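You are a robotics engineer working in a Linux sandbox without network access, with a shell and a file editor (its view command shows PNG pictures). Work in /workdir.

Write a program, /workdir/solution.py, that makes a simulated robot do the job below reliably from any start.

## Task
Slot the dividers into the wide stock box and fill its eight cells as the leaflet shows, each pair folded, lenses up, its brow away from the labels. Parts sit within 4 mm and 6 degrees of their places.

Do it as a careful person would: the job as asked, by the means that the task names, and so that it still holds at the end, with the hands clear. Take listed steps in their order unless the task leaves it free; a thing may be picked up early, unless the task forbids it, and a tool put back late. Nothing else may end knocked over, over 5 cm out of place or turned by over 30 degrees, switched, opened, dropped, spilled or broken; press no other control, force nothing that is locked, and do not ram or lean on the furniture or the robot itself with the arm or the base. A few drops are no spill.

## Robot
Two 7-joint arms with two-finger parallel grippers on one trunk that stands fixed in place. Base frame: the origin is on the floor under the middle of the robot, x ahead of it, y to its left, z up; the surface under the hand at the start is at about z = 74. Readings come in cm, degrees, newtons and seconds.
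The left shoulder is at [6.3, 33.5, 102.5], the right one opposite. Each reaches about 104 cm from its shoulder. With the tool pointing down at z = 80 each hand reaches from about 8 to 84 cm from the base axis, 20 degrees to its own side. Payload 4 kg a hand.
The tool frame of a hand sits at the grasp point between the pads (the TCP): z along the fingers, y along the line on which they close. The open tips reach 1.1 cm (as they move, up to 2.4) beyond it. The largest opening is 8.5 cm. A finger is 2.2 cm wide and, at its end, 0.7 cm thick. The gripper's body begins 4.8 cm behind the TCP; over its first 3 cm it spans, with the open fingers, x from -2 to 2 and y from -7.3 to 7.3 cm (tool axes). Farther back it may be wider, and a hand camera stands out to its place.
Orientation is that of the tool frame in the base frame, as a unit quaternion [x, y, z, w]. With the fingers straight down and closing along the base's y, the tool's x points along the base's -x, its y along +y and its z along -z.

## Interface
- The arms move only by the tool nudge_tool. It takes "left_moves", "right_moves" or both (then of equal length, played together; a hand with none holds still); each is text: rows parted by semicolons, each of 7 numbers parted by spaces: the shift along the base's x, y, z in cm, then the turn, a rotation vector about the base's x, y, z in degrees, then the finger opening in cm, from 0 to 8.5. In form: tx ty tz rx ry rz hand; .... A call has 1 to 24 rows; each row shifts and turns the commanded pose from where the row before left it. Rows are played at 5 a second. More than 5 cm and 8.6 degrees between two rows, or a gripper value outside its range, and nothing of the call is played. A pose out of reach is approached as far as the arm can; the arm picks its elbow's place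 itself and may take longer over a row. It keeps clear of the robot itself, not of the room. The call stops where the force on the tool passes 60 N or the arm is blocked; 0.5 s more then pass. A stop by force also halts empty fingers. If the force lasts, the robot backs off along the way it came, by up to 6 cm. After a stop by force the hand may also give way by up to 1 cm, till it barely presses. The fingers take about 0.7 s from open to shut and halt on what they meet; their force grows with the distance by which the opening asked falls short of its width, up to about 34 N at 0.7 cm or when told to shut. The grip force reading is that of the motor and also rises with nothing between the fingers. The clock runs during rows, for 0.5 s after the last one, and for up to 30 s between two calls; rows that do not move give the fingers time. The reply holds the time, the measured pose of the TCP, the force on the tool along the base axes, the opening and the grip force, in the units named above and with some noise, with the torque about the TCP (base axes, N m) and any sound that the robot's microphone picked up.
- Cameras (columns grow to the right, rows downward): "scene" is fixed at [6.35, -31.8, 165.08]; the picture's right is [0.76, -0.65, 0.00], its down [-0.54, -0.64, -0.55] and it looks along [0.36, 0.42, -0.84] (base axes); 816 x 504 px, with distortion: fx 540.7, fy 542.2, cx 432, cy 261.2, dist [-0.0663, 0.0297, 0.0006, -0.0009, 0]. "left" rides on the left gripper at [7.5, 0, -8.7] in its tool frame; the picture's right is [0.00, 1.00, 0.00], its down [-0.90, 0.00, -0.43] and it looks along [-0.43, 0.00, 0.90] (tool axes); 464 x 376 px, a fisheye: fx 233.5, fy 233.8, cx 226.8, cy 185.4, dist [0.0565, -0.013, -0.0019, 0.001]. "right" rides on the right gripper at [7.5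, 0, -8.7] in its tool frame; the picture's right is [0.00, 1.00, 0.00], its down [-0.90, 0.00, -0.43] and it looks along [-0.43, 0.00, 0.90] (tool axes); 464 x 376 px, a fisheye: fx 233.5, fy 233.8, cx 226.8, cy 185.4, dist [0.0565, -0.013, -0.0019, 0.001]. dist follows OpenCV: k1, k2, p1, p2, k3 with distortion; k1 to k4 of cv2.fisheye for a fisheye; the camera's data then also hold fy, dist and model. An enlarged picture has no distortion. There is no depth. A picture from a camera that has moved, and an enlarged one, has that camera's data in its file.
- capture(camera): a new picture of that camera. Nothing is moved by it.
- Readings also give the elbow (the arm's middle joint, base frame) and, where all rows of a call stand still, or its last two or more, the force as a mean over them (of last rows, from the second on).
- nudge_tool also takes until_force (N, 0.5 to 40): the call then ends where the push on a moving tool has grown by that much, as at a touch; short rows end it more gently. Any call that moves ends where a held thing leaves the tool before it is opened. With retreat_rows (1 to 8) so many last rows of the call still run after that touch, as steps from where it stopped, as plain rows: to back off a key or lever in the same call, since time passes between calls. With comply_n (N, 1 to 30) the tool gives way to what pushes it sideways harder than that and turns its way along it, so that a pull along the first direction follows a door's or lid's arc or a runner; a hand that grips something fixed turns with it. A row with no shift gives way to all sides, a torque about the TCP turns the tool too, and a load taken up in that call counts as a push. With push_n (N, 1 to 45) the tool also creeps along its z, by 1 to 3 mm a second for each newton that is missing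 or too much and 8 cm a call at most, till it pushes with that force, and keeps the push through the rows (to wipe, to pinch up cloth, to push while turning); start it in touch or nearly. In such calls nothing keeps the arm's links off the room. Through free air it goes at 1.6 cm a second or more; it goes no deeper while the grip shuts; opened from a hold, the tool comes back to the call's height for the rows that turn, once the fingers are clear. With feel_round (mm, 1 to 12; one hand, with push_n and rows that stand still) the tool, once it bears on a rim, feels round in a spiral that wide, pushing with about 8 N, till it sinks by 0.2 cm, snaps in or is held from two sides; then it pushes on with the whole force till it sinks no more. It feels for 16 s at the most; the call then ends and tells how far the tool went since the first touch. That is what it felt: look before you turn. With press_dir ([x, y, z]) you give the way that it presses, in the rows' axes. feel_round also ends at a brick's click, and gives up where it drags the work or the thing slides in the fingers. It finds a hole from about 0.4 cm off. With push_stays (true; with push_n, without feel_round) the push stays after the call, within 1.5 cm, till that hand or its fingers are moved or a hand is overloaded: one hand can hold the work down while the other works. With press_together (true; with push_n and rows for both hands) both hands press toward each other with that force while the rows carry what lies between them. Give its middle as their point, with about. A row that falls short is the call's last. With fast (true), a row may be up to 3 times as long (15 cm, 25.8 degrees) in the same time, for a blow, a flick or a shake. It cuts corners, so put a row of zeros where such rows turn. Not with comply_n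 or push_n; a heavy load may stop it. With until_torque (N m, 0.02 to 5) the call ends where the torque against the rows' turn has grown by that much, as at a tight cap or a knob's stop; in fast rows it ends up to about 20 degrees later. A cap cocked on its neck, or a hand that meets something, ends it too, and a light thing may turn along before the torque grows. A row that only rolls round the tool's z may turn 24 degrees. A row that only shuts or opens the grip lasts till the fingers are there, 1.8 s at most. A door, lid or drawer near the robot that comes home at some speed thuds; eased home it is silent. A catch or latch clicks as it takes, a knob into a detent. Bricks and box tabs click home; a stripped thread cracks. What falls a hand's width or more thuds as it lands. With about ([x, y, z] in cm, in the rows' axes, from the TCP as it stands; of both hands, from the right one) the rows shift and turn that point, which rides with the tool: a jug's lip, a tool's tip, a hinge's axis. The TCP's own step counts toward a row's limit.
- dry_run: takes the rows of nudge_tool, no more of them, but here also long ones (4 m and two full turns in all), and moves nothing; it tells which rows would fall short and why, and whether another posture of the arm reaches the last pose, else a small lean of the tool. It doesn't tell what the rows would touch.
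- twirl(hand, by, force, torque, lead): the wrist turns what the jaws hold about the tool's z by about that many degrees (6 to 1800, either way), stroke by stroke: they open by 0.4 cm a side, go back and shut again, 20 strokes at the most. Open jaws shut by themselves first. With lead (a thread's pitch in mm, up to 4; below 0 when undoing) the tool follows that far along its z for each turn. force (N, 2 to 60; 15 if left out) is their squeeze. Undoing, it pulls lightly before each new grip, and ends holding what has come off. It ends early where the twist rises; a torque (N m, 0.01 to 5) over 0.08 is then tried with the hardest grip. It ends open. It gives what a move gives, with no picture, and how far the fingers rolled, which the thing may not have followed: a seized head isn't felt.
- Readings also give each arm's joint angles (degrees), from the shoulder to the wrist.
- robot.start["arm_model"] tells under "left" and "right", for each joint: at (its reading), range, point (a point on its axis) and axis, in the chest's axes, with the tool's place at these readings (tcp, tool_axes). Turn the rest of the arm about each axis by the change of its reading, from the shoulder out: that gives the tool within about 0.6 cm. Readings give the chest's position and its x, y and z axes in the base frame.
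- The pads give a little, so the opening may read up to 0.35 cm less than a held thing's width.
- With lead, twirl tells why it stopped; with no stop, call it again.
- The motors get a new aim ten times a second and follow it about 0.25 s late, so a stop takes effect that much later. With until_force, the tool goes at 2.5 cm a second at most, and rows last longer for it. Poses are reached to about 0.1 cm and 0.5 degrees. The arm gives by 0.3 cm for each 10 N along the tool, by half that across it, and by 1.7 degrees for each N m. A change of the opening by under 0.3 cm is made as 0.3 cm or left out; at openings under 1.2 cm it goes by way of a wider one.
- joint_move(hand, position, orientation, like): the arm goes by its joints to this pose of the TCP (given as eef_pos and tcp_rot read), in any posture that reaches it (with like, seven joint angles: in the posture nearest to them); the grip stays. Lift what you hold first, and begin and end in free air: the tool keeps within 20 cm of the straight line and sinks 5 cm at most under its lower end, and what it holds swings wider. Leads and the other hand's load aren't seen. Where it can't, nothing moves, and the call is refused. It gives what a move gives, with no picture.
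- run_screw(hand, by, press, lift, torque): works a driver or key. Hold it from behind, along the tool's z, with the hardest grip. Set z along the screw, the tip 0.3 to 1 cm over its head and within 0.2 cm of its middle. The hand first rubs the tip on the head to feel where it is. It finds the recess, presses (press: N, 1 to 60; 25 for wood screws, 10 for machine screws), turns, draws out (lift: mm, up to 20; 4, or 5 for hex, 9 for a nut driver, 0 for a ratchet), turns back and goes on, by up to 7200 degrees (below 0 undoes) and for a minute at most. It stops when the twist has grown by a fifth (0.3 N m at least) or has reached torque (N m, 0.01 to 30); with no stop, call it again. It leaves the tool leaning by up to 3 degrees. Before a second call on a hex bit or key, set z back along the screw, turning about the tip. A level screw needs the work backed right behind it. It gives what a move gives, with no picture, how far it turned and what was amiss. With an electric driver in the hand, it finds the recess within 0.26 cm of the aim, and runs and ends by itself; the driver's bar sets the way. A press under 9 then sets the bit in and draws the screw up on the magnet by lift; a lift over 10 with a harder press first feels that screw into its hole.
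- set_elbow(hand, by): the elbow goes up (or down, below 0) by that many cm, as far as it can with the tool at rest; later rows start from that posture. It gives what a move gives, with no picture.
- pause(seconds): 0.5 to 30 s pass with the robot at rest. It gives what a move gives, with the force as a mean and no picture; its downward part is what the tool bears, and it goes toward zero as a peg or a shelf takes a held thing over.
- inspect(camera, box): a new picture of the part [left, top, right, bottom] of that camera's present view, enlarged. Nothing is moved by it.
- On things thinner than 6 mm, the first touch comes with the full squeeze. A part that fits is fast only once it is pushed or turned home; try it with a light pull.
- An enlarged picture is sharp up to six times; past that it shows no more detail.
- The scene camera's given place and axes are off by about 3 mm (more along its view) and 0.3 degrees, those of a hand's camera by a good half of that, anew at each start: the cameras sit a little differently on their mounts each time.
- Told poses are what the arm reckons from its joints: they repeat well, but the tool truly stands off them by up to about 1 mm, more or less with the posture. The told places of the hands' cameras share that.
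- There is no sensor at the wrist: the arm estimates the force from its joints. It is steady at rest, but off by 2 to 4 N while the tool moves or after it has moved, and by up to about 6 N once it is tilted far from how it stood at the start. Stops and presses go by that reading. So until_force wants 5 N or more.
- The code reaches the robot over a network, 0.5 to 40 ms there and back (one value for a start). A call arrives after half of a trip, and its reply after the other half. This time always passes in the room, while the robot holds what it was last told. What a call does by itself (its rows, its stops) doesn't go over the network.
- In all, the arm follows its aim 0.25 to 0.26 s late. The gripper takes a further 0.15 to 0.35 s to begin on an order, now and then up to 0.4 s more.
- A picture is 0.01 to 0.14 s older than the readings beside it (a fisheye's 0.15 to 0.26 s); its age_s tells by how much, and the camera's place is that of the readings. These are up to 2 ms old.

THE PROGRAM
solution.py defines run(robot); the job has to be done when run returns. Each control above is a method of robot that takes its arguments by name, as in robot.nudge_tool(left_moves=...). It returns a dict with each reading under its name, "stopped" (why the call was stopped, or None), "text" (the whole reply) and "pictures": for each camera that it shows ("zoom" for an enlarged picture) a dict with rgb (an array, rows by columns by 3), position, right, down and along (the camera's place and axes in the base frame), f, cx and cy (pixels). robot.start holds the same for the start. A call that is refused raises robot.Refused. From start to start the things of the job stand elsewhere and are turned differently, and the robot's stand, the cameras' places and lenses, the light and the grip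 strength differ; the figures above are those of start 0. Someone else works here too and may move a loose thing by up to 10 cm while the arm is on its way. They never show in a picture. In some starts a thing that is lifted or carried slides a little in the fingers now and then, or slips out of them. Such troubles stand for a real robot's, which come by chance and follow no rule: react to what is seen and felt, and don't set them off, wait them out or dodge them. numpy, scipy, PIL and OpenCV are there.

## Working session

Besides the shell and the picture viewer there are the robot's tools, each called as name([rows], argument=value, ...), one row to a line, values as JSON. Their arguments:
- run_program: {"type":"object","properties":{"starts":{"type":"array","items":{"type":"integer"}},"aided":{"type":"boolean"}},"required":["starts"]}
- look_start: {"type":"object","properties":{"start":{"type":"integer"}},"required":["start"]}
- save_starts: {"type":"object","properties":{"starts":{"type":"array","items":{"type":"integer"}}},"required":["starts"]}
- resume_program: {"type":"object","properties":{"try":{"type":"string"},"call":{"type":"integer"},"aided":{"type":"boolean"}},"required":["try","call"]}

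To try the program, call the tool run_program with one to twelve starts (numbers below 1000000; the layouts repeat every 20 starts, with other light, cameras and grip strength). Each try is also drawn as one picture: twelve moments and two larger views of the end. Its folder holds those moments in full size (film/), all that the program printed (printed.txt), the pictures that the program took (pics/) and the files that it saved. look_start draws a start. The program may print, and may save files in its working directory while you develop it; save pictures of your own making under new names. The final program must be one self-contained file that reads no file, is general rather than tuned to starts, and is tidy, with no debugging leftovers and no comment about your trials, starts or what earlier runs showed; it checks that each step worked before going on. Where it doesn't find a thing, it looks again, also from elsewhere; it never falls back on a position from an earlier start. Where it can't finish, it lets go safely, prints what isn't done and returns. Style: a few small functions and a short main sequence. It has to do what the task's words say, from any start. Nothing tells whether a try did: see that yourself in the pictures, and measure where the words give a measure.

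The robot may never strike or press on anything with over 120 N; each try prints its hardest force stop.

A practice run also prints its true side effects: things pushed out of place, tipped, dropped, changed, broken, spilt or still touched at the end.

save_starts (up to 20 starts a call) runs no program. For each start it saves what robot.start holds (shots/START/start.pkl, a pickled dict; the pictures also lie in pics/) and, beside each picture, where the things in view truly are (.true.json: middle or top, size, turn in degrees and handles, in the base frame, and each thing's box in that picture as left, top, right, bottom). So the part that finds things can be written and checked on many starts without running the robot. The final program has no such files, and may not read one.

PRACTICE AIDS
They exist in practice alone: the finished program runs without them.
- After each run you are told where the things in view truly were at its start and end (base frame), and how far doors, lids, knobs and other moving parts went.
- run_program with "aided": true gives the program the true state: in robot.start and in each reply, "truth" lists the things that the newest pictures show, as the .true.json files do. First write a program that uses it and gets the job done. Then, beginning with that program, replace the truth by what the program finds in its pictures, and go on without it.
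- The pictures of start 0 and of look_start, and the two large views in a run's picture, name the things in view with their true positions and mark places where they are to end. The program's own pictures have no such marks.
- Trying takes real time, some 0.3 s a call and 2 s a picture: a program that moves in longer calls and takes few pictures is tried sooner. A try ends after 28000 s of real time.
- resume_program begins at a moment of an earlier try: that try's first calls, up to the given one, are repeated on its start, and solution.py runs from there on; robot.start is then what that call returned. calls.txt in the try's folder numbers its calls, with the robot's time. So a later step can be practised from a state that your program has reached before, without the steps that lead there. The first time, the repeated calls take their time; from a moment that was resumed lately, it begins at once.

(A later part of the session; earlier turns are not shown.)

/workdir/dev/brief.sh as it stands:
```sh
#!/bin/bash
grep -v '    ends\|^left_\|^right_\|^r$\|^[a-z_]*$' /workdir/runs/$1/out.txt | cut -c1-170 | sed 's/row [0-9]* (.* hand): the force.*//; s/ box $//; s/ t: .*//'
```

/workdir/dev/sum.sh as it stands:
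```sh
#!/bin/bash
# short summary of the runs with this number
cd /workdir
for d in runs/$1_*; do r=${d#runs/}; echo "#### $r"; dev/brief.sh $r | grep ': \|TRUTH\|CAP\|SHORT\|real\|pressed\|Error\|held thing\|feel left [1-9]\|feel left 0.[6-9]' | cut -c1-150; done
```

run_program(starts=[178,183,184,185,186,187,188,189,190,191], aided=true)

```text
start 178: the program ran to its end; ended at 560 s after 397 calls; force stops 0; side effects: none; picture: runs/038_start178/film.png
truly, at the start (base frame, cm): brown divider middle [43.0, -29.7, 77.0], turned 0.0 degrees; white divider middle [55.1, 8.7, 77.0], turned -90.0 degrees; brown divider middle [43.0, -33.2, 77.0], turned 0.0 degrees; white divider middle [58.2, 8.7, 77.0], turned -90.0 degrees; brown divider middle [43.0, -36.7, 77.0], turned 0.0 degrees; white divider middle [61.3, 8.7, 77.0], turned -90.0 degrees; red sunglasses middle [57.3, -18.1, 76.2], turned -94.0 degrees; yellow sunglasses middle [32.4, 35.5, 76.2], turned -94.0 degrees; green sunglasses middle [40.7, -18.1, 76.2], turned -96.0 degrees; blue sunglasses middle [49.0, 35.5, 76.2], turned -96.0 degrees; red reading glasses middle [65.9, 36.5, 75.6], turned -130.0 degrees; yellow reading glasses middle [49.1, -18.1, 76.2], turned -88.0 degrees; green reading glasses middle [40.8, 35.5, 76.2], turned -88.0 degrees; blue reading glasses middle [32.5, -18.1, 76.2], turned -85.0 degrees; right temple arm middle [41.2, 36.1, 75.7], turned to 87.6 degrees (shut 88.0, open 0.0); left temple arm middle [41.3, 35.1, 75.1], turned to 85.0 degrees (shut 85.0, open 0.0)
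truly, at the end (base frame, cm): brown divider middle [39.6, 23.2, 77.4], turned 0.0 degrees; white divider middle [33.9, 8.3, 77.4], turned -90.0 degrees; brown divider middle [39.7, 8.3, 77.4], turned 0.0 degrees; white divider middle [39.8, 8.4, 77.4], turned -90.0 degrees; brown divider middle [39.8, -6.6, 77.4], turned 0.0 degrees; white divider middle [45.5, 8.4, 77.4], turned -90.0 degrees; red sunglasses middle [30.8, 15.7, 76.6], turned -89.0 degrees; yellow sunglasses middle [36.6, 15.7, 76.6], turned -90.0 degrees; green sunglasses middle [42.6, 15.8, 76.6], turned -90.0 degrees; blue sunglasses middle [48.6, 15.8, 76.6], turned -90.0 degrees; red reading glasses middle [31.2, 0.9, 76.6], turned -91.0 degrees; yellow reading glasses middle [36.7, 0.9, 76.6], turned -90.0 degrees; green reading glasses middle [42.8, 0.9, 76.6], turned -89.0 degrees; blue reading glasses middle [48.6, 1.1, 76.6], turned -89.0 degrees; right temple arm middle [37.4, 16.2, 76.1], turned to 87.6 degrees (shut 88.0, open 0.0); left temple arm middle [37.3, 0.4, 75.5], turned to 85.0 degrees (shut 85.0, open 0.0)
truly, parts that move: right temple arm turns from 88 (shut) to 0 (open) degrees: 87.6 at the start, 87.5 to 87.7 on the way, 87.6 at the end; left temple arm turns from 85 (shut) to 0 (open) degrees: 85 at the start, 84.7 to 85 on the way, 85 at the end; right temple arm turns from 88 (shut) to 0 (open) degrees: 87.6 at the start, 87.6 to 87.6 on the way, 87.6 at the end; right temple arm turns from 88 (shut) to 0 (open) degrees: 87.6 at the start, 87.6 to 87.6 on the way, 87.6 at the end; left temple arm turns from 85 (shut) to 0 (open) degrees: 85 at the start, 85 to 85 on the way, 85 at the end; left temple arm turns from 85 (shut) to 0 (open) degrees: 85 at the start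, 85 to 85 on the way, 85 at the end; right temple arm turns from 88 (shut) to 0 (open) degrees: 87.6 at the start, 87.6 to 87.6 on the way, 87.6 at the end; right temple arm turns from 88 (shut) to 0 (open) degrees: 87.6 at the start, 87.6 to 87.6 on the way, 87.6 at the end

start 183: the program ran to its end; ended at 516 s after 391 calls; force stops 0; side effects: none; picture: runs/038_start183/film.png
truly, at the start (base frame, cm): brown divider middle [38.0, -39.7, 77.0], turned 0.0 degrees; white divider middle [50.1, -1.3, 77.0], turned -90.0 degrees; brown divider middle [38.0, -43.2, 77.0], turned 0.0 degrees; white divider middle [53.2, -1.3, 77.0], turned -90.0 degrees; brown divider middle [38.0, -46.7, 77.0], turned 0.0 degrees; white divider middle [56.3, -1.3, 77.0], turned -90.0 degrees; red sunglasses middle [52.3, -28.1, 76.2], turned -94.0 degrees; yellow sunglasses middle [27.4, 25.5, 76.2], turned -94.0 degrees; green sunglasses middle [35.7, -28.1, 76.2], turned -96.0 degrees; blue sunglasses middle [44.0, 25.5, 76.2], turned -96.0 degrees; red reading glasses middle [52.4, 25.5, 76.2], turned -85.0 degrees; yellow reading glasses middle [44.1, -28.1, 76.2], turned -88.0 degrees; green reading glasses middle [35.8, 25.5, 76.2], turned -88.0 degrees; blue reading glasses middle [27.5, -28.1, 76.2], turned -85.0 degrees; right temple arm middle [44.6, -27.5, 75.7], turned to 87.6 degrees (shut 88.0, open 0.0); left temple arm middle [44.6, -28.5, 75.1], turned to 85.0 degrees (shut 85.0, open 0.0)
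truly, at the end (base frame, cm): brown divider middle [35.0, 13.8, 77.4], turned 0.0 degrees; white divider middle [28.9, -1.0, 77.4], turned -90.0 degrees; brown divider middle [34.9, -1.0, 77.4], turned 0.0 degrees; white divider middle [34.8, -1.0, 77.4], turned -90.0 degrees; brown divider middle [34.8, -15.9, 77.4], turned 0.0 degrees; white divider middle [40.7, -1.1, 77.4], turned -90.0 degrees; red sunglasses middle [26.0, 6.2, 76.6], turned -90.0 degrees; yellow sunglasses middle [32.0, 6.4, 76.6], turned -91.0 degrees; green sunglasses middle [37.7, 6.3, 76.6], turned -90.0 degrees; blue sunglasses middle [43.8, 6.2, 76.6], turned -90.0 degrees; red reading glasses middle [25.9, -8.5, 76.6], turned -90.0 degrees; yellow reading glasses middle [31.8, -8.4, 76.6], turned -90.0 degrees; green reading glasses middle [37.8, -8.6, 76.6], turned -91.0 degrees; blue reading glasses middle [43.5, -8.5, 76.6], turned -91.0 degrees; right temple arm middle [38.5, 6.9, 76.1], turned to 87.6 degrees (shut 88.0, open 0.0); right temple arm middle [44.6, 6.8, 76.1], turned to 87.6 degrees (shut 88.0, open 0.0)
truly, parts that move: right temple arm turns from 88 (shut) to 0 (open) degrees: 87.6 at the start, 87.5 to 87.7 on the way, 87.6 at the end; left temple arm turns from 85 (shut) to 0 (open) degrees: 85 at the start, 84.9 to 85 on the way, 85 at the end; right temple arm turns from 88 (shut) to 0 (open) degrees: 87.6 at the start, 87.6 to 87.6 on the way, 87.6 at the end; right temple arm turns from 88 (shut) to 0 (open) degrees: 87.6 at the start, 87.6 to 87.6 on the way, 87.6 at the end; right temple arm turns from 88 (shut) to 0 (open) degrees: 87.6 at the start, 87.6 to 87.6 on the way, 87.6 at the end; right temple arm turns from 88 (shut) to 0 (open) degrees: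 87.6 at the start, 87.6 to 87.6 on the way, 87.6 at the end; right temple arm turns from 88 (shut) to 0 (open) degrees: 87.6 at the start, 87.6 to 87.6 on the way, 87.6 at the end; left temple arm turns from 85 (shut) to 0 (open) degrees: 85 at the start, 85 to 85 on the way, 85 at the end

start 184: the program ran to its end; ended at 569 s after 430 calls; force stops 0; side effects: none; picture: runs/038_start184/film.png
truly, at the start (base frame, cm): brown divider middle [54.9, -39.4, 77.0], turned 12.0 degrees; white divider middle [58.8, 0.7, 77.0], turned -78.0 degrees; brown divider middle [55.7, -42.8, 77.0], turned 12.0 degrees; white divider middle [61.8, 1.3, 77.0], turned -78.0 degrees; brown divider middle [56.4, -46.2, 77.0], turned 12.0 degrees; white divider middle [64.8, 2.0, 77.0], turned -78.0 degrees; red sunglasses middle [66.5, -25.1, 76.2], turned -82.0 degrees; yellow sunglasses middle [31.0, 22.2, 76.2], turned -82.0 degrees; green sunglasses middle [50.3, -28.5, 76.2], turned -84.0 degrees; blue sunglasses middle [47.2, 25.6, 76.2], turned -84.0 degrees; red reading glasses middle [69.5, 32.3, 75.3], turned -138.0 degrees; yellow reading glasses middle [58.4, -26.8, 76.2], turned -76.0 degrees; green reading glasses middle [39.2, 23.9, 76.2], turned -76.0 degrees; blue reading glasses middle [42.2, -30.2, 76.2], turned -73.0 degrees; right temple arm middle [39.5, 24.6, 75.7], turned to 87.6 degrees (shut 88.0, open 0.0); left temple arm middle [39.8, 23.6, 75.1], turned to 85.0 degrees (shut 85.0, open 0.0)
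truly, at the end (base frame, cm): brown divider middle [40.4, 13.0, 77.4], turned 13.0 degrees; white divider middle [38.0, -2.8, 77.4], turned -77.0 degrees; brown divider middle [43.7, -1.5, 77.4], turned 13.0 degrees; white divider middle [43.7, -1.5, 77.4], turned -77.0 degrees; brown divider middle [47.1, -16.1, 77.4], turned 13.0 degrees; white divider middle [49.5, -0.2, 77.4], turned -77.0 degrees; red sunglasses middle [33.5, 3.8, 76.6], turned -76.0 degrees; yellow sunglasses middle [39.3, 5.0, 76.6], turned -78.0 degrees; green sunglasses middle [45.0, 6.4, 76.6], turned -77.0 degrees; blue sunglasses middle [50.8, 7.6, 76.6], turned -77.0 degrees; red reading glasses middle [36.8, -10.9, 76.6], turned -76.0 degrees; yellow reading glasses middle [42.6, -9.4, 76.6], turned -77.0 degrees; green reading glasses middle [48.3, -8.2, 76.6], turned -77.0 degrees; blue reading glasses middle [54.0, -6.8, 76.6], turned -77.0 degrees; right temple arm middle [45.7, 7.1, 76.1], turned to 87.6 degrees (shut 88.0, open 0.0); right temple arm middle [51.4, 8.3, 76.1], turned to 87.6 degrees (shut 88.0, open 0.0)
truly, parts that move: right temple arm turns from 88 (shut) to 0 (open) degrees: 87.6 at the start, 87.5 to 87.7 on the way, 87.6 at the end; left temple arm turns from 85 (shut) to 0 (open) degrees: 85 at the start, 84.8 to 85 on the way, 85 at the end; right temple arm turns from 88 (shut) to 0 (open) degrees: 87.6 at the start, 87.6 to 87.6 on the way, 87.6 at the end; right temple arm turns from 88 (shut) to 0 (open) degrees: 87.6 at the start, 87.6 to 87.6 on the way, 87.6 at the end; left temple arm turns from 85 (shut) to 0 (open) degrees: 85 at the start, 85 to 85 on the way, 85 at the end; left temple arm turns from 85 (shut) to 0 (open) degrees: 85 at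 the start, 85 to 85 on the way, 85 at the end; right temple arm turns from 88 (shut) to 0 (open) degrees: 87.6 at the start, 87.6 to 87.6 on the way, 87.6 at the end; right temple arm turns from 88 (shut) to 0 (open) degrees: 87.6 at the start, 87.6 to 87.6 on the way, 87.6 at the end

start 185: the program ran to its end; ended at 513 s after 391 calls; force stops 0; side effects: none; picture: runs/038_start185/film.png
truly, at the start (base frame, cm): brown divider middle [53.0, -44.7, 77.0], turned 0.0 degrees; white divider middle [65.1, -6.3, 77.0], turned -90.0 degrees; brown divider middle [53.0, -48.2, 77.0], turned 0.0 degrees; white divider middle [68.2, -6.3, 77.0], turned -90.0 degrees; brown divider middle [53.0, -51.7, 77.0], turned 0.0 degrees; white divider middle [71.3, -6.3, 77.0], turned -90.0 degrees; red sunglasses middle [67.3, -33.1, 76.2], turned -94.0 degrees; yellow sunglasses middle [42.4, 20.5, 76.2], turned -94.0 degrees; green sunglasses middle [50.7, -33.1, 76.2], turned -96.0 degrees; blue sunglasses middle [59.0, 20.5, 76.2], turned -96.0 degrees; red reading glasses middle [67.4, 20.5, 76.2], turned -85.0 degrees; yellow reading glasses middle [59.1, -33.1, 76.2], turned -88.0 degrees; green reading glasses middle [50.8, 20.5, 76.2], turned -88.0 degrees; blue reading glasses middle [42.5, -33.1, 76.2], turned -85.0 degrees; right temple arm middle [42.9, -32.5, 75.7], turned to 87.6 degrees (shut 88.0, open 0.0); left temple arm middle [43.0, -33.5, 75.1], turned to 85.0 degrees (shut 85.0, open 0.0)
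truly, at the end (base frame, cm): brown divider middle [49.8, 9.3, 77.4], turned 0.0 degrees; white divider middle [44.0, -5.6, 77.4], turned -90.0 degrees; brown divider middle [49.9, -5.6, 77.4], turned 0.0 degrees; white divider middle [49.9, -5.6, 77.4], turned -90.0 degrees; brown divider middle [50.0, -20.5, 77.4], turned 0.0 degrees; white divider middle [55.8, -5.6, 77.4], turned -90.0 degrees; red sunglasses middle [40.9, 1.7, 76.6], turned -90.0 degrees; yellow sunglasses middle [46.9, 1.9, 76.6], turned -89.0 degrees; green sunglasses middle [52.8, 1.8, 76.6], turned -89.0 degrees; blue sunglasses middle [58.8, 1.8, 76.6], turned -89.0 degrees; red reading glasses middle [41.1, -13.2, 76.6], turned -89.0 degrees; yellow reading glasses middle [47.0, -13.1, 76.6], turned -89.0 degrees; green reading glasses middle [52.8, -13.2, 76.6], turned -89.0 degrees; blue reading glasses middle [58.7, -13.1, 76.6], turned -90.0 degrees; left temple arm middle [41.6, -13.6, 75.5], turned to 85.0 degrees (shut 85.0, open 0.0); right temple arm middle [41.6, -12.7, 76.1], turned to 87.6 degrees (shut 88.0, open 0.0)
truly, parts that move: right temple arm turns from 88 (shut) to 0 (open) degrees: 87.6 at the start, 87.5 to 87.7 on the way, 87.6 at the end; left temple arm turns from 85 (shut) to 0 (open) degrees: 85 at the start, 84.9 to 85 on the way, 85 at the end; right temple arm turns from 88 (shut) to 0 (open) degrees: 87.6 at the start, 87.6 to 87.6 on the way, 87.6 at the end; right temple arm turns from 88 (shut) to 0 (open) degrees: 87.6 at the start, 87.6 to 87.6 on the way, 87.6 at the end; right temple arm turns from 88 (shut) to 0 (open) degrees: 87.6 at the start, 87.6 to 87.6 on the way, 87.6 at the end; right temple arm turns from 88 (shut) to 0 (open) degrees: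 87.6 at the start, 87.6 to 87.6 on the way, 87.6 at the end; left temple arm turns from 85 (shut) to 0 (open) degrees: 85 at the start, 85 to 85 on the way, 85 at the end; left temple arm turns from 85 (shut) to 0 (open) degrees: 85 at the start, 85 to 85 on the way, 85 at the end

start 186: the program ran to its end; ended at 594 s after 456 calls; force stops 0; side effects: none; picture: runs/038_start186/film.png
truly, at the start (base frame, cm): brown divider middle [48.0, -34.7, 77.0], turned 0.0 degrees; white divider middle [60.1, 3.7, 77.0], turned -90.0 degrees; brown divider middle [48.0, -38.2, 77.0], turned 0.0 degrees; white divider middle [63.2, 3.7, 77.0], turned -90.0 degrees; brown divider middle [48.0, -41.7, 77.0], turned 0.0 degrees; white divider middle [66.3, 3.7, 77.0], turned -90.0 degrees; red sunglasses middle [62.3, -23.1, 76.2], turned -94.0 degrees; yellow sunglasses middle [37.4, 30.5, 76.2], turned -94.0 degrees; green sunglasses middle [45.7, -23.1, 76.2], turned -96.0 degrees; blue sunglasses middle [54.0, 30.5, 76.2], turned -96.0 degrees; red reading glasses middle [62.4, 30.5, 76.2], turned -85.0 degrees; yellow reading glasses middle [54.1, -23.1, 76.2], turned -88.0 degrees; green reading glasses middle [45.8, 30.5, 76.2], turned -88.0 degrees; blue reading glasses middle [37.5, -23.1, 76.2], turned -85.0 degrees; right temple arm middle [54.6, -22.5, 75.7], turned to 87.6 degrees (shut 88.0, open 0.0); left temple arm middle [54.6, -23.5, 75.1], turned to 85.0 degrees (shut 85.0, open 0.0)
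truly, at the end (base frame, cm): brown divider middle [44.8, 18.3, 77.4], turned -1.0 degrees; white divider middle [38.6, 3.5, 77.4], turned -91.0 degrees; brown divider middle [44.5, 3.4, 77.4], turned -1.0 degrees; white divider middle [44.5, 3.4, 77.4], turned -91.0 degrees; brown divider middle [44.3, -11.5, 77.4], turned -1.0 degrees; white divider middle [50.4, 3.3, 77.4], turned -91.0 degrees; red sunglasses middle [35.8, 11.0, 76.6], turned -91.0 degrees; yellow sunglasses middle [41.6, 10.9, 76.6], turned -90.0 degrees; green sunglasses middle [47.4, 10.9, 76.6], turned -90.0 degrees; blue sunglasses middle [53.4, 10.6, 76.6], turned -90.0 degrees; red reading glasses middle [35.6, -4.0, 76.6], turned -90.0 degrees; yellow reading glasses middle [41.5, -3.8, 76.6], turned -91.0 degrees; green reading glasses middle [47.4, -4.2, 76.6], turned -91.0 degrees; blue reading glasses middle [53.3, -4.3, 76.6], turned -91.0 degrees; left temple arm middle [36.1, -4.4, 75.5], turned to 85.0 degrees (shut 85.0, open 0.0); left temple arm middle [42.0, -4.2, 75.5], turned to 85.0 degrees (shut 85.0, open 0.0)
truly, parts that move: right temple arm turns from 88 (shut) to 0 (open) degrees: 87.6 at the start, 87.5 to 87.7 on the way, 87.6 at the end; left temple arm turns from 85 (shut) to 0 (open) degrees: 85 at the start, 84.8 to 85 on the way, 85 at the end; right temple arm turns from 88 (shut) to 0 (open) degrees: 87.6 at the start, 87.6 to 87.6 on the way, 87.6 at the end; right temple arm turns from 88 (shut) to 0 (open) degrees: 87.6 at the start, 87.6 to 87.6 on the way, 87.6 at the end; right temple arm turns from 88 (shut) to 0 (open) degrees: 87.6 at the start, 87.6 to 87.6 on the way, 87.6 at the end; right temple arm turns from 88 (shut) to 0 (open) degrees: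 87.6 at the start, 87.6 to 87.6 on the way, 87.6 at the end; left temple arm turns from 85 (shut) to 0 (open) degrees: 85 at the start, 85 to 85 on the way, 85 at the end; left temple arm turns from 85 (shut) to 0 (open) degrees: 85 at the start, 85 to 85 on the way, 85 at the end

start 187: the program ran to its end; ended at 526 s after 395 calls; force stops 0; side effects: none; picture: runs/038_start187/film.png
truly, at the start (base frame, cm): brown divider middle [48.0, -29.7, 77.0], turned 0.0 degrees; white divider middle [60.1, 8.7, 77.0], turned -90.0 degrees; brown divider middle [48.0, -33.2, 77.0], turned 0.0 degrees; white divider middle [63.2, 8.7, 77.0], turned -90.0 degrees; brown divider middle [48.0, -36.7, 77.0], turned 0.0 degrees; white divider middle [66.3, 8.7, 77.0], turned -90.0 degrees; red sunglasses middle [62.3, -18.1, 76.2], turned -94.0 degrees; yellow sunglasses middle [37.4, 35.5, 76.2], turned -94.0 degrees; green sunglasses middle [45.7, -18.1, 76.2], turned -96.0 degrees; blue sunglasses middle [54.0, 35.5, 76.2], turned -96.0 degrees; red reading glasses middle [62.4, 35.5, 76.2], turned -85.0 degrees; yellow reading glasses middle [54.1, -18.1, 76.2], turned -88.0 degrees; green reading glasses middle [45.8, 35.5, 76.2], turned -88.0 degrees; blue reading glasses middle [37.5, -18.1, 76.2], turned -85.0 degrees; right temple arm middle [37.9, -17.5, 75.7], turned to 87.6 degrees (shut 88.0, open 0.0); left temple arm middle [38.0, -18.5, 75.1], turned to 85.0 degrees (shut 85.0, open 0.0)
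truly, at the end (base frame, cm): brown divider middle [45.1, 23.4, 77.4], turned 0.0 degrees; white divider middle [39.2, 8.5, 77.4], turned -90.0 degrees; brown divider middle [45.1, 8.5, 77.4], turned 0.0 degrees; white divider middle [45.1, 8.5, 77.4], turned -90.0 degrees; brown divider middle [45.0, -6.4, 77.4], turned 0.0 degrees; white divider middle [51.0, 8.5, 77.4], turned -90.0 degrees; red sunglasses middle [36.3, 15.9, 76.6], turned -90.0 degrees; yellow sunglasses middle [42.0, 15.9, 76.6], turned -91.0 degrees; green sunglasses middle [48.0, 15.7, 76.6], turned -90.0 degrees; blue sunglasses middle [53.9, 15.7, 76.6], turned -91.0 degrees; red reading glasses middle [36.3, 1.1, 76.6], turned -90.0 degrees; yellow reading glasses middle [42.2, 1.0, 76.6], turned -90.0 degrees; green reading glasses middle [48.1, 1.1, 76.6], turned -89.0 degrees; blue reading glasses middle [53.9, 0.9, 76.6], turned -91.0 degrees; right temple arm middle [37.1, 16.5, 76.1], turned to 87.6 degrees (shut 88.0, open 0.0); right temple arm middle [42.8, 16.4, 76.1], turned to 87.6 degrees (shut 88.0, open 0.0)
truly, parts that move: right temple arm turns from 88 (shut) to 0 (open) degrees: 87.6 at the start, 87.5 to 87.7 on the way, 87.6 at the end; left temple arm turns from 85 (shut) to 0 (open) degrees: 85 at the start, 84.9 to 85 on the way, 85 at the end; right temple arm turns from 88 (shut) to 0 (open) degrees: 87.6 at the start, 87.6 to 87.6 on the way, 87.6 at the end; right temple arm turns from 88 (shut) to 0 (open) degrees: 87.6 at the start, 87.6 to 87.6 on the way, 87.6 at the end; right temple arm turns from 88 (shut) to 0 (open) degrees: 87.6 at the start, 87.6 to 87.6 on the way, 87.6 at the end; right temple arm turns from 88 (shut) to 0 (open) degrees: 87.6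 at the start, 87.6 to 87.6 on the way, 87.6 at the end; left temple arm turns from 85 (shut) to 0 (open) degrees: 85 at the start, 85 to 85 on the way, 85 at the end; left temple arm turns from 85 (shut) to 0 (open) degrees: 85 at the start, 85 to 85 on the way, 85 at the end

start 188: the program ran to its end; ended at 530 s after 408 calls; force stops 0; side effects: none; picture: runs/038_start188/film.png
truly, at the start (base frame, cm): brown divider middle [48.0, -29.7, 77.0], turned 0.0 degrees; white divider middle [60.1, 8.7, 77.0], turned -90.0 degrees; brown divider middle [48.0, -33.2, 77.0], turned 0.0 degrees; white divider middle [63.2, 8.7, 77.0], turned -90.0 degrees; brown divider middle [48.0, -36.7, 77.0], turned 0.0 degrees; white divider middle [66.3, 8.7, 77.0], turned -90.0 degrees; red sunglasses middle [62.3, -18.1, 76.2], turned -94.0 degrees; yellow sunglasses middle [37.4, 35.5, 76.2], turned -94.0 degrees; green sunglasses middle [45.7, -18.1, 76.2], turned -96.0 degrees; blue sunglasses middle [54.0, 35.5, 76.2], turned -96.0 degrees; red reading glasses middle [62.4, 35.5, 76.2], turned -85.0 degrees; yellow reading glasses middle [54.1, -18.1, 76.2], turned -88.0 degrees; green reading glasses middle [45.8, 35.5, 76.2], turned -88.0 degrees; blue reading glasses middle [37.5, -18.1, 76.2], turned -85.0 degrees; right temple arm middle [37.9, -17.5, 75.7], turned to 87.6 degrees (shut 88.0, open 0.0); right temple arm middle [46.3, 36.1, 75.7], turned to 87.6 degrees (shut 88.0, open 0.0)
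truly, at the end (base frame, cm): brown divider middle [44.6, 22.7, 77.4], turned 0.0 degrees; white divider middle [38.8, 7.8, 77.4], turned -90.0 degrees; brown divider middle [44.6, 7.8, 77.4], turned 0.0 degrees; white divider middle [44.7, 7.8, 77.4], turned -90.0 degrees; brown divider middle [44.6, -7.1, 77.4], turned 0.0 degrees; white divider middle [50.6, 7.8, 77.4], turned -90.0 degrees; red sunglasses middle [35.8, 15.3, 76.6], turned -90.0 degrees; yellow sunglasses middle [41.5, 15.1, 76.6], turned -90.0 degrees; green sunglasses middle [47.5, 15.3, 76.6], turned -90.0 degrees; blue sunglasses middle [53.5, 15.2, 76.6], turned -89.0 degrees; red reading glasses middle [35.7, 0.4, 76.6], turned -89.0 degrees; yellow reading glasses middle [41.8, 0.3, 76.6], turned -90.0 degrees; green reading glasses middle [47.5, 0.3, 76.6], turned -89.0 degrees; blue reading glasses middle [53.5, 0.3, 76.6], turned -90.0 degrees; right temple arm middle [36.6, 15.8, 76.1], turned to 87.6 degrees (shut 88.0, open 0.0); right temple arm middle [42.3, 15.7, 76.1], turned to 87.6 degrees (shut 88.0, open 0.0)
truly, parts that move: right temple arm turns from 88 (shut) to 0 (open) degrees: 87.6 at the start, 87.6 to 87.6 on the way, 87.6 at the end; right temple arm turns from 88 (shut) to 0 (open) degrees: 87.6 at the start, 87.6 to 87.6 on the way, 87.6 at the end; right temple arm turns from 88 (shut) to 0 (open) degrees: 87.6 at the start, 87.5 to 87.7 on the way, 87.6 at the end; left temple arm turns from 85 (shut) to 0 (open) degrees: 85 at the start, 84.8 to 85 on the way, 85 at the end; right temple arm turns from 88 (shut) to 0 (open) degrees: 87.6 at the start, 87.6 to 87.6 on the way, 87.6 at the end; right temple arm turns from 88 (shut) to 0 (open) degrees: 87.6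 at the start, 87.6 to 87.6 on the way, 87.6 at the end; right temple arm turns from 88 (shut) to 0 (open) degrees: 87.6 at the start, 87.6 to 87.6 on the way, 87.6 at the end; left temple arm turns from 85 (shut) to 0 (open) degrees: 85 at the start, 85 to 85 on the way, 85 at the end

start 189: the program ran to its end; ended at 519 s after 394 calls; force stops 0; side effects: none; picture: runs/038_start189/film.png
truly, at the start (base frame, cm): brown divider middle [53.0, -39.7, 77.0], turned 0.0 degrees; white divider middle [65.1, -1.3, 77.0], turned -90.0 degrees; brown divider middle [53.0, -43.2, 77.0], turned 0.0 degrees; white divider middle [68.2, -1.3, 77.0], turned -90.0 degrees; brown divider middle [53.0, -46.7, 77.0], turned 0.0 degrees; white divider middle [71.3, -1.3, 77.0], turned -90.0 degrees; red sunglasses middle [67.3, -28.1, 76.2], turned -94.0 degrees; yellow sunglasses middle [42.4, 25.5, 76.2], turned -94.0 degrees; green sunglasses middle [50.7, -28.1, 76.2], turned -96.0 degrees; blue sunglasses middle [59.0, 25.5, 76.2], turned -96.0 degrees; red reading glasses middle [67.4, 25.5, 76.2], turned -85.0 degrees; yellow reading glasses middle [59.1, -28.1, 76.2], turned -88.0 degrees; green reading glasses middle [50.8, 25.5, 76.2], turned -88.0 degrees; blue reading glasses middle [42.5, -28.1, 76.2], turned -85.0 degrees; right temple arm middle [51.6, -27.6, 75.7], turned to 87.6 degrees (shut 88.0, open 0.0); right temple arm middle [42.9, -27.5, 75.7], turned to 87.6 degrees (shut 88.0, open 0.0)
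truly, at the end (base frame, cm): brown divider middle [49.7, 14.4, 77.4], turned 0.0 degrees; white divider middle [43.8, -0.5, 77.4], turned -90.0 degrees; brown divider middle [49.7, -0.5, 77.4], turned 0.0 degrees; white divider middle [49.6, -0.5, 77.4], turned -90.0 degrees; brown divider middle [49.6, -15.4, 77.4], turned 0.0 degrees; white divider middle [55.6, -0.5, 77.4], turned -90.0 degrees; red sunglasses middle [40.8, 6.9, 76.6], turned -90.0 degrees; yellow sunglasses middle [46.7, 6.8, 76.6], turned -90.0 degrees; green sunglasses middle [52.6, 6.8, 76.6], turned -90.0 degrees; blue sunglasses middle [58.5, 6.8, 76.6], turned -90.0 degrees; red reading glasses middle [40.9, -8.0, 76.6], turned -90.0 degrees; yellow reading glasses middle [46.7, -8.0, 76.6], turned -90.0 degrees; green reading glasses middle [52.6, -8.0, 76.6], turned -90.0 degrees; blue reading glasses middle [58.4, -7.9, 76.6], turned -89.0 degrees; right temple arm middle [41.6, 7.5, 76.1], turned to 87.6 degrees (shut 88.0, open 0.0); left temple arm middle [41.4, -8.4, 75.5], turned to 85.0 degrees (shut 85.0, open 0.0)
truly, parts that move: right temple arm turns from 88 (shut) to 0 (open) degrees: 87.6 at the start, 87.6 to 87.6 on the way, 87.6 at the end; right temple arm turns from 88 (shut) to 0 (open) degrees: 87.6 at the start, 87.6 to 87.6 on the way, 87.6 at the end; right temple arm turns from 88 (shut) to 0 (open) degrees: 87.6 at the start, 87.5 to 87.7 on the way, 87.6 at the end; left temple arm turns from 85 (shut) to 0 (open) degrees: 85 at the start, 84.9 to 85 on the way, 85 at the end; right temple arm turns from 88 (shut) to 0 (open) degrees: 87.6 at the start, 87.6 to 87.6 on the way, 87.6 at the end; right temple arm turns from 88 (shut) to 0 (open) degrees: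 87.6 at the start, 87.6 to 87.6 on the way, 87.6 at the end; right temple arm turns from 88 (shut) to 0 (open) degrees: 87.6 at the start, 87.6 to 87.6 on the way, 87.6 at the end; right temple arm turns from 88 (shut) to 0 (open) degrees: 87.6 at the start, 87.6 to 87.6 on the way, 87.6 at the end

start 190: the program ran to its end; ended at 561 s after 422 calls; force stops 0; side effects: none; picture: runs/038_start190/film.png
truly, at the start (base frame, cm): brown divider middle [48.0, -39.7, 77.0], turned 0.0 degrees; white divider middle [60.1, -1.3, 77.0], turned -90.0 degrees; brown divider middle [48.0, -43.2, 77.0], turned 0.0 degrees; white divider middle [63.2, -1.3, 77.0], turned -90.0 degrees; brown divider middle [48.0, -46.7, 77.0], turned 0.0 degrees; white divider middle [66.3, -1.3, 77.0], turned -90.0 degrees; red sunglasses middle [62.3, -28.1, 76.2], turned -94.0 degrees; yellow sunglasses middle [37.4, 25.5, 76.2], turned -94.0 degrees; green sunglasses middle [45.7, -28.1, 76.2], turned -96.0 degrees; blue sunglasses middle [54.0, 25.5, 76.2], turned -96.0 degrees; red reading glasses middle [71.9, 25.0, 75.3], turned 37.0 degrees; yellow reading glasses middle [54.1, -28.1, 76.2], turned -88.0 degrees; green reading glasses middle [45.8, 25.5, 76.2], turned -88.0 degrees; blue reading glasses middle [37.5, -28.1, 76.2], turned -85.0 degrees; right temple arm middle [54.6, -27.5, 75.7], turned to 87.6 degrees (shut 88.0, open 0.0); right temple arm middle [46.6, -27.6, 75.7], turned to 87.6 degrees (shut 88.0, open 0.0)
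truly, at the end (base frame, cm): brown divider middle [45.0, 15.0, 77.4], turned 0.0 degrees; white divider middle [39.2, 0.1, 77.4], turned -90.0 degrees; brown divider middle [45.1, 0.1, 77.4], turned 0.0 degrees; white divider middle [45.0, 0.1, 77.4], turned -90.0 degrees; brown divider middle [45.1, -14.8, 77.4], turned 0.0 degrees; white divider middle [51.0, 0.1, 77.4], turned -90.0 degrees; red sunglasses middle [36.1, 7.5, 76.6], turned -89.0 degrees; yellow sunglasses middle [41.9, 7.4, 76.6], turned -90.0 degrees; green sunglasses middle [47.9, 7.5, 76.6], turned -89.0 degrees; blue sunglasses middle [53.8, 7.6, 76.6], turned -89.0 degrees; red reading glasses middle [36.3, -7.5, 76.6], turned -90.0 degrees; yellow reading glasses middle [42.2, -7.4, 76.6], turned -89.0 degrees; green reading glasses middle [48.1, -7.4, 76.6], turned -89.0 degrees; blue reading glasses middle [53.9, -7.2, 76.6], turned -89.0 degrees; right temple arm middle [36.9, 8.0, 76.1], turned to 87.6 degrees (shut 88.0, open 0.0); left temple arm middle [36.8, -7.9, 75.5], turned to 85.0 degrees (shut 85.0, open 0.0)
truly, parts that move: right temple arm turns from 88 (shut) to 0 (open) degrees: 87.6 at the start, 87.6 to 87.6 on the way, 87.6 at the end; right temple arm turns from 88 (shut) to 0 (open) degrees: 87.6 at the start, 87.6 to 87.6 on the way, 87.6 at the end; right temple arm turns from 88 (shut) to 0 (open) degrees: 87.6 at the start, 87.6 to 87.6 on the way, 87.6 at the end; right temple arm turns from 88 (shut) to 0 (open) degrees: 87.6 at the start, 87.6 to 87.6 on the way, 87.6 at the end; right temple arm turns from 88 (shut) to 0 (open) degrees: 87.6 at the start, 87.5 to 87.7 on the way, 87.6 at the end; left temple arm turns from 85 (shut) to 0 (open) degrees: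 85 at the start, 84.8 to 85 on the way, 85 at the end; right temple arm turns from 88 (shut) to 0 (open) degrees: 87.6 at the start, 87.6 to 87.6 on the way, 87.6 at the end; left temple arm turns from 85 (shut) to 0 (open) degrees: 85 at the start, 85 to 85 on the way, 85 at the end

start 191: the program ran to its end; ended at 570 s after 423 calls; force stops 0; side effects: none; picture: runs/038_start191/film.png
truly, at the start (base frame, cm): brown divider middle [58.0, -24.7, 77.0], turned 0.0 degrees; white divider middle [70.1, 13.7, 77.0], turned -90.0 degrees; brown divider middle [58.0, -28.2, 77.0], turned 0.0 degrees; white divider middle [73.2, 13.7, 77.0], turned -90.0 degrees; brown divider middle [58.0, -31.7, 77.0], turned 0.0 degrees; white divider middle [76.3, 13.7, 77.0], turned -90.0 degrees; red sunglasses middle [72.3, -13.1, 76.2], turned -94.0 degrees; yellow sunglasses middle [47.4, 40.5, 76.2], turned -94.0 degrees; green sunglasses middle [55.7, -13.1, 76.2], turned -96.0 degrees; blue sunglasses middle [64.0, 40.5, 76.2], turned -96.0 degrees; red reading glasses middle [82.7, 38.0, 75.3], turned 11.0 degrees; yellow reading glasses middle [64.1, -13.1, 76.2], turned -88.0 degrees; green reading glasses middle [55.8, 40.5, 76.2], turned -88.0 degrees; blue reading glasses middle [47.5, -13.1, 76.2], turned -85.0 degrees; right temple arm middle [47.9, -12.5, 75.7], turned to 87.6 degrees (shut 88.0, open 0.0); left temple arm middle [48.0, -13.5, 75.1], turned to 85.0 degrees (shut 85.0, open 0.0)
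truly, at the end (base frame, cm): brown divider middle [55.3, 28.3, 77.4], turned -1.0 degrees; white divider middle [49.2, 13.5, 77.4], turned -90.0 degrees; brown divider middle [55.1, 13.4, 77.4], turned -1.0 degrees; white divider middle [55.1, 13.4, 77.4], turned -90.0 degrees; brown divider middle [55.0, -1.5, 77.4], turned -1.0 degrees; white divider middle [61.1, 13.4, 77.4], turned -91.0 degrees; red sunglasses middle [46.3, 20.8, 76.6], turned -91.0 degrees; yellow sunglasses middle [52.2, 20.8, 76.6], turned -90.0 degrees; green sunglasses middle [58.1, 20.6, 76.6], turned -91.0 degrees; blue sunglasses middle [64.1, 20.7, 76.6], turned -91.0 degrees; red reading glasses middle [46.1, 5.9, 76.6], turned -90.0 degrees; yellow reading glasses middle [52.0, 6.0, 76.6], turned -90.0 degrees; green reading glasses middle [58.0, 6.0, 76.6], turned -91.0 degrees; blue reading glasses middle [63.9, 6.0, 76.6], turned -91.0 degrees; left temple arm middle [46.7, 5.5, 75.5], turned to 85.0 degrees (shut 85.0, open 0.0); right temple arm middle [46.6, 6.5, 76.1], turned to 87.6 degrees (shut 88.0, open 0.0)
truly, parts that move: right temple arm turns from 88 (shut) to 0 (open) degrees: 87.6 at the start, 87.5 to 87.7 on the way, 87.6 at the end; left temple arm turns from 85 (shut) to 0 (open) degrees: 85 at the start, 80.5 to 85 on the way, 85 at the end; right temple arm turns from 88 (shut) to 0 (open) degrees: 87.6 at the start, 87.6 to 87.6 on the way, 87.6 at the end; right temple arm turns from 88 (shut) to 0 (open) degrees: 87.6 at the start, 87.6 to 87.6 on the way, 87.6 at the end; right temple arm turns from 88 (shut) to 0 (open) degrees: 87.6 at the start, 87.6 to 87.6 on the way, 87.6 at the end; left temple arm turns from 85 (shut) to 0 (open) degrees: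 85 at the start, 85 to 85 on the way, 85 at the end; left temple arm turns from 85 (shut) to 0 (open) degrees: 85 at the start, 85 to 85 on the way, 85 at the end; right temple arm turns from 88 (shut) to 0 (open) degrees: 87.6 at the start, 87.6 to 87.6 on the way, 87.6 at the end
```

```bash
cd /workdir; dev/sum.sh 038 | cut -c1-130; cat dev/t47.py; python dev/t47.py 038
```

```text
#### 038_start178
 556.6 Done: all dividers and all pairs are in their places.
 560.3 real 1226 cpu 52 calls 397 pics 102 elbow 33
#### 038_start183
 511.2 Done: all dividers and all pairs are in their places.
 515.9 real 1191 cpu 53 calls 391 pics 102 elbow 37
#### 038_start184
 564.3 Done: all dividers and all pairs are in their places.
 568.6 real 1214 cpu 55 calls 430 pics 113 elbow 43
#### 038_start185
 509.1 Done: all dividers and all pairs are in their places.
 513.2 real 1166 cpu 52 calls 391 pics 102 elbow 41
#### 038_start186
 455.8 yellow reading glasses: it has moved
 543.1     feel left 4.46 w 4.92
 547.8     feel left 4.85 w 4.92
 552.6     feel left 4.83 w 4.92
 552.6 blue reading glasses: it did not go down
 590.7 Done: all dividers and all pairs are in their places.
 594.1 real 1336 cpu 58 calls 456 pics 120 elbow 35
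#### 038_start187
 522.2 Done: all dividers and all pairs are in their places.
 525.8 real 1220 cpu 50 calls 395 pics 102 elbow 31
#### 038_start188
 130.7     feel left 1.31 w 0.3
 142.4   pressed
 526.3 Done: all dividers and all pairs are in their places.
 529.8 real 1230 cpu 53 calls 408 pics 104 elbow 32
#### 038_start189
 514.7 Done: all dividers and all pairs are in their places.
 518.9 real 1151 cpu 55 calls 394 pics 102 elbow 38
#### 038_start190
 194.1     stop call 140 right [60.13, -4.01, 87.12] F [-0.2, 2.0, -0.2] w 0.0 row 5 (right hand): the held thing left the tool; t
 194.1 near white divider: the right hand was stopped on its way
 424.8 blue reading glasses: it has moved
 557.1 Done: all dividers and all pairs are in their places.
 561.4 real 1264 cpu 54 calls 422 pics 110 elbow 36
#### 038_start191
 565.4 Done: all dividers and all pairs are in their places.
 569.9 real 1255 cpu 54 calls 423 pics 112 elbow 31
exec(open('/workdir/dev/com.py').read())
import glob,os,pickle
A=[]
for d in sorted(sum((glob.glob('/workdir/runs/%s_*'%n) for n in sys.argv[1:]),[])):
    if 'Done' not in open(d+'/out.txt').read(): continue
    L=pickle.load(open(d+'/log.pkl','rb')); K={}; D={}
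    for e in L[-8:]:
        for t in e['truth']:
            if 'divider' not in t['name']: K[t['name']]=t
            else:
                c=inv(L[-1]['box'])@np.r_[t['centre'],1]; D[min((s for s in SEATS if s[0] in t['name']),key=lambda s:norm(SEATS[s][:2,3]-c[:2]))]=t['centre'][:2]
    p=np.array([SEATS[s][:2,3] for s in D])@[1,1j]; q=np.array(list(D.values()))@[1,1j]
    a=np.angle(np.vdot(p-p.mean(),q-q.mean())); c=q.mean()-p.mean()*np.exp(1j*a); B=frame(c.real,c.imag,78.4,np.degrees(a))
    E=[]
    for name,C in CELLS.items():
        t=K[' '.join(name)]; e=apply(inv(B),t['centre'])-C[:3,3]; E.append([*e,(t['yaw']+90-yaw_of(B)+180)%360-180,t['tilt']])
    E=np.array(E); A.append(E); r=norm(E[:,:2],axis=1)
    print(os.path.basename(d)[9:],len(D),'max r %.2f'%r.max(),'yaw %.1f'%abs(E[:,3]).max(),'tilt %.0f'%E[:,4].max(),'mean',E[:,:2].mean(0),'box est',difference(B,L[-1]['box'])[[0,1,2,5]])
A=np.array(A); print(np.c_[A.mean(0)[:,:2],A.std(0)[:,:2]]); r=norm(A[...,:2],axis=2).ravel(); print(np.sort(r)[-10:], r.mean())
178 6 max r 0.29 yaw 1.4 tilt 5 mean [0.02 0.02] box est [ 0.11  0.04 -0.18 -0.17]
183 6 max r 0.28 yaw 0.6 tilt 5 mean [-0.04 -0.08] box est [ 0.02 -0.   -0.09  0.05]
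184 6 max r 0.17 yaw 1.1 tilt 5 mean [ 0.04 -0.06] box est [ 0.01 -0.04 -0.05 -0.02]
185 6 max r 0.19 yaw 0.7 tilt 5 mean [-0.03 -0.07] box est [-0.02 -0.08 -0.02  0.12]
186 6 max r 0.22 yaw 1.0 tilt 5 mean [-0.02 -0.01] box est [ 0.07  0.05 -0.09  0.15]
187 6 max r 0.25 yaw 1.2 tilt 5 mean [ 0.   -0.09] box est [ 0.01  0.06  0.03 -0.03]
188 6 max r 0.25 yaw 1.0 tilt 5 mean [-0.05 -0.02] box est [ 0.08 -0.11 -0.13 -0.03]
189 6 max r 0.16 yaw 1.2 tilt 5 mean [-0.02 -0.08] box est [-0.03 -0.01 -0.07  0.02]
190 6 max r 0.24 yaw 0.8 tilt 5 mean [-0.04 -0.04] box est [-0.05 -0.   -0.15  0.37]
191 6 max r 0.24 yaw 0.6 tilt 5 mean [-0.05 -0.07] box est [-0.07  0.02 -0.11  0.  ]
[[ 0.01 -0.1   0.07  0.07]
 [-0.07 -0.07  0.07  0.11]
 [-0.07 -0.07  0.09  0.07]
 [-0.02 -0.07  0.05  0.09]
 [-0.04  0.01  0.06  0.1 ]
 [ 0.01 -0.05  0.06  0.07]
 [ 0.01  0.01  0.08  0.08]
 [ 0.03 -0.06  0.11  0.08]]
[0.19 0.21 0.22 0.23 0.24 0.24 0.25 0.25 0.28 0.29] 0.12072414618553276
```

```bash
cd /workdir; dev/brief.sh 038_start186 | awk '$1>440 && $1<480 || $1>520' | cut -c1-175; grep -n "stop call" runs/038_start186/out.txt | tail -12 | cut -c1-150
```

```text
 444.1   located score 0.88 to cell [0.01 -0.14 0.51 0.57 -0.06 0.12] err [-0.04 -0.20 0.37 -0.03] tilt 5/5
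 444.1 == yellow reading glasses call 340
 451.0   located score 0.92 to cell [13.06 -18.70 1.26 1.72 0.19 2.90] err [0.04 0.01 0.07 -0.24] tilt 6/5
 452.7   range 0.87 [-0.06 0.00 0.06 -0.70 0.10 0.44] err [-0.01 0.00 0.12 0.20] tilt 5/5
 452.7   plan right grasp [-1.30 3.40 0.44] axis [0.00 0.13 -0.99] flip False place None
 455.8 yellow reading glasses: it has moved
 463.6   located score 0.92 to cell [3.47 -21.12 1.44 -0.24 1.52 20.63] err [0.00 -0.03 0.04 0.06] tilt 4/5
 465.4   range 0.91 [0.01 0.00 -0.06 -0.28 -0.05 0.03] err [0.00 -0.02 -0.02 0.09] tilt 4/5
 465.4   plan right grasp [-1.30 3.39 0.64] axis [0.00 0.05 -1.00] flip False place None
 468.7   confirm 0.92 [0.03 0.04 0.04 0.03 -0.71 0.31] err [0.02 0.03 0.03 0.40] tilt 4/5
 470.5   confirm 0.92 [0.02 -0.01 -0.02 0.40 -0.41 -0.25] err [0.05 0.03 0.01 0.16] tilt 5/5
 476.1   held score 0.88 [-0.02 -0.01 -0.06 0.73 1.64 -0.24] w 5.0 err [0.04 -0.06 -0.04 0.40] tilt 4/4
 521.7     box support 0.66 locate_pair 103
 521.7   located score 0.87 to cell [1.67 -0.71 1.11 -0.52 0.02 1.56] err [-0.02 -0.09 0.39 0.36] tilt 4/5
 529.7   range 0.88 [0.00 0.02 -0.28 0.49 -0.30 0.19] err [-0.01 -0.05 0.11 0.56] tilt 4/5
 529.7   plan right grasp [-1.30 3.40 0.44] axis [0.00 0.13 -0.99] flip False place None
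 532.5   confirm 0.92 [0.01 0.02 -0.11 -0.52 0.91 -0.10] err [-0.01 -0.02 0.00 0.46] tilt 4/5
 534.3   confirm 0.88 [0.02 -0.00 0.07 -0.38 -0.10 0.09] err [0.02 -0.03 0.07 0.56] tilt 4/5
 538.4   held score 0.91 [0.05 -0.01 -0.10 0.14 0.52 0.20] w 4.96 err [-0.03 0.05 -0.04 0.08] tilt 4/5
 541.0     stop call 412 right [50.61, -0.21, 82.47] F [0.5, -0.2, -1.3] w 4.96 
 542.1     stop call 413 right [50.61, -0.26, 82.28] F [0.2, 1.2, -1.3] w 4.96 
 543.1     stop call 414 right [50.59, -0.21, 82.23] F [0.3, 1.0, 0.3] w 4.92 
 543.1     feel left 4.46 w 4.92
 544.2   held score 0.92 [-0.24 -0.00 0.36 0.13 16.23 -1.68] w 4.92 err [0.04 0.02 -0.01 0.27] tilt 17/16
 546.9     stop call 418 right [50.68, -0.16, 82.2] F [-1.0, 1.5, 0.5] w 4.92 
 547.8     stop call 419 right [50.55, -0.12, 82.21] F [-0.1, 0.9, 1.1] w 4.92 
 547.8     feel left 4.85 w 4.92
 548.9   held score 0.93 [-0.27 0.03 0.34 1.17 19.96 -1.78] w 4.92 err [-0.01 0.02 -0.10 0.62] tilt 20/19
 551.5     stop call 423 right [50.58, -0.23, 82.22] F [-1.9, -0.4, 1.0] w 4.92 
 552.6     stop call 424 right [50.65, -0.22, 82.23] F [-1.4, 0.8, 1.9] w 4.92 
 552.6     feel left 4.83 w 4.92
 552.6 blue reading glasses: it did not go down
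 559.8     feel left 0.21 w 4.92
 566.8   located score 0.86 to cell [-0.40 -0.13 0.23 -0.67 -0.05 0.86] err [-0.07 -0.11 0.13 0.44] tilt 4/5
 568.6   range 0.85 [0.06 0.02 -0.08 0.13 -0.52 0.12] err [-0.01 -0.08 0.05 0.57] tilt 4/5
 568.6   plan right grasp [-0.80 3.40 0.44] axis [0.00 0.13 -0.99] flip False place None
 571.6   confirm 0.92 [0.05 0.04 -0.05 -0.38 1.13 -0.05] err [0.04 -0.04 0.01 0.51] tilt 4/5
 573.4   confirm 0.89 [0.05 -0.09 0.06 0.15 -0.21 0.14] err [-0.01 -0.04 0.06 0.66] tilt 4/5
 577.9   held score 0.91 [-0.05 0.04 -0.03 -0.09 0.02 0.22] w 5.12 err [-0.01 -0.01 -0.06 0.65] tilt 4/5
 586.3   located score 0.86 to cell [-0.04 -0.19 0.35 -1.18 -0.14 -0.77] err [-0.08 -0.09 0.19 -0.64] tilt 3/5
 586.3 == green reading glasses call 449
 587.8   located score 0.91 to cell [0.01 -0.10 0.32 0.18 -0.12 0.20] err [0.04 0.06 0.26 0.36] tilt 5/5
 587.8 == yellow reading glasses call 451
 589.2   located score 0.86 to cell [-0.04 0.21 0.57 0.11 -0.08 0.23] err [0.00 0.00 0.50 0.41] tilt 5/5
 589.2 == red reading glasses call 453
 590.7   located score 0.92 to cell [0.01 -0.05 0.37 0.38 -0.07 0.84] err [0.04 0.04 0.29 0.06] tilt 5/5
 590.7 Done: all dividers and all pairs are in their places.
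 594.1 real 1336 cpu 58 calls 456 pics 120 elbow 35
28: 204.5     stop call 152 left [38.79, 6.47, 79.92] F [1.4, 0.8, 0.7] w 0.28 row 15 (left hand): the force on the tool changed by as much as was ask
134: 541.0     stop call 412 right [50.61, -0.21, 82.47] F [0.5, -0.2, -1.3] w 4.96 row 4 (right hand): the force on the tool changed by as much as wa
135: 542.1     stop call 413 right [50.61, -0.26, 82.28] F [0.2, 1.2, -1.3] w 4.96 row 2 (right hand): the force on the tool changed by as much as was
136: 543.1     stop call 414 right [50.59, -0.21, 82.23] F [0.3, 1.0, 0.3] w 4.92 row 2 (right hand): the force on the tool changed by as much as was 
139: 546.9     stop call 418 right [50.68, -0.16, 82.2] F [-1.0, 1.5, 0.5] w 4.92 row 4 (right hand): the force on the tool changed by as much as was 
140: 547.8     stop call 419 right [50.55, -0.12, 82.21] F [-0.1, 0.9, 1.1] w 4.92 row 2 (right hand): the force on the tool changed by as much as was
143: 551.5     stop call 423 right [50.58, -0.23, 82.22] F [-1.9, -0.4, 1.0] w 4.92 row 4 (right hand): the force on the tool changed by as much as wa
144: 552.6     stop call 424 right [50.65, -0.22, 82.23] F [-1.4, 0.8, 1.9] w 4.92 row 2 (right hand): the force on the tool changed by as much as was
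```

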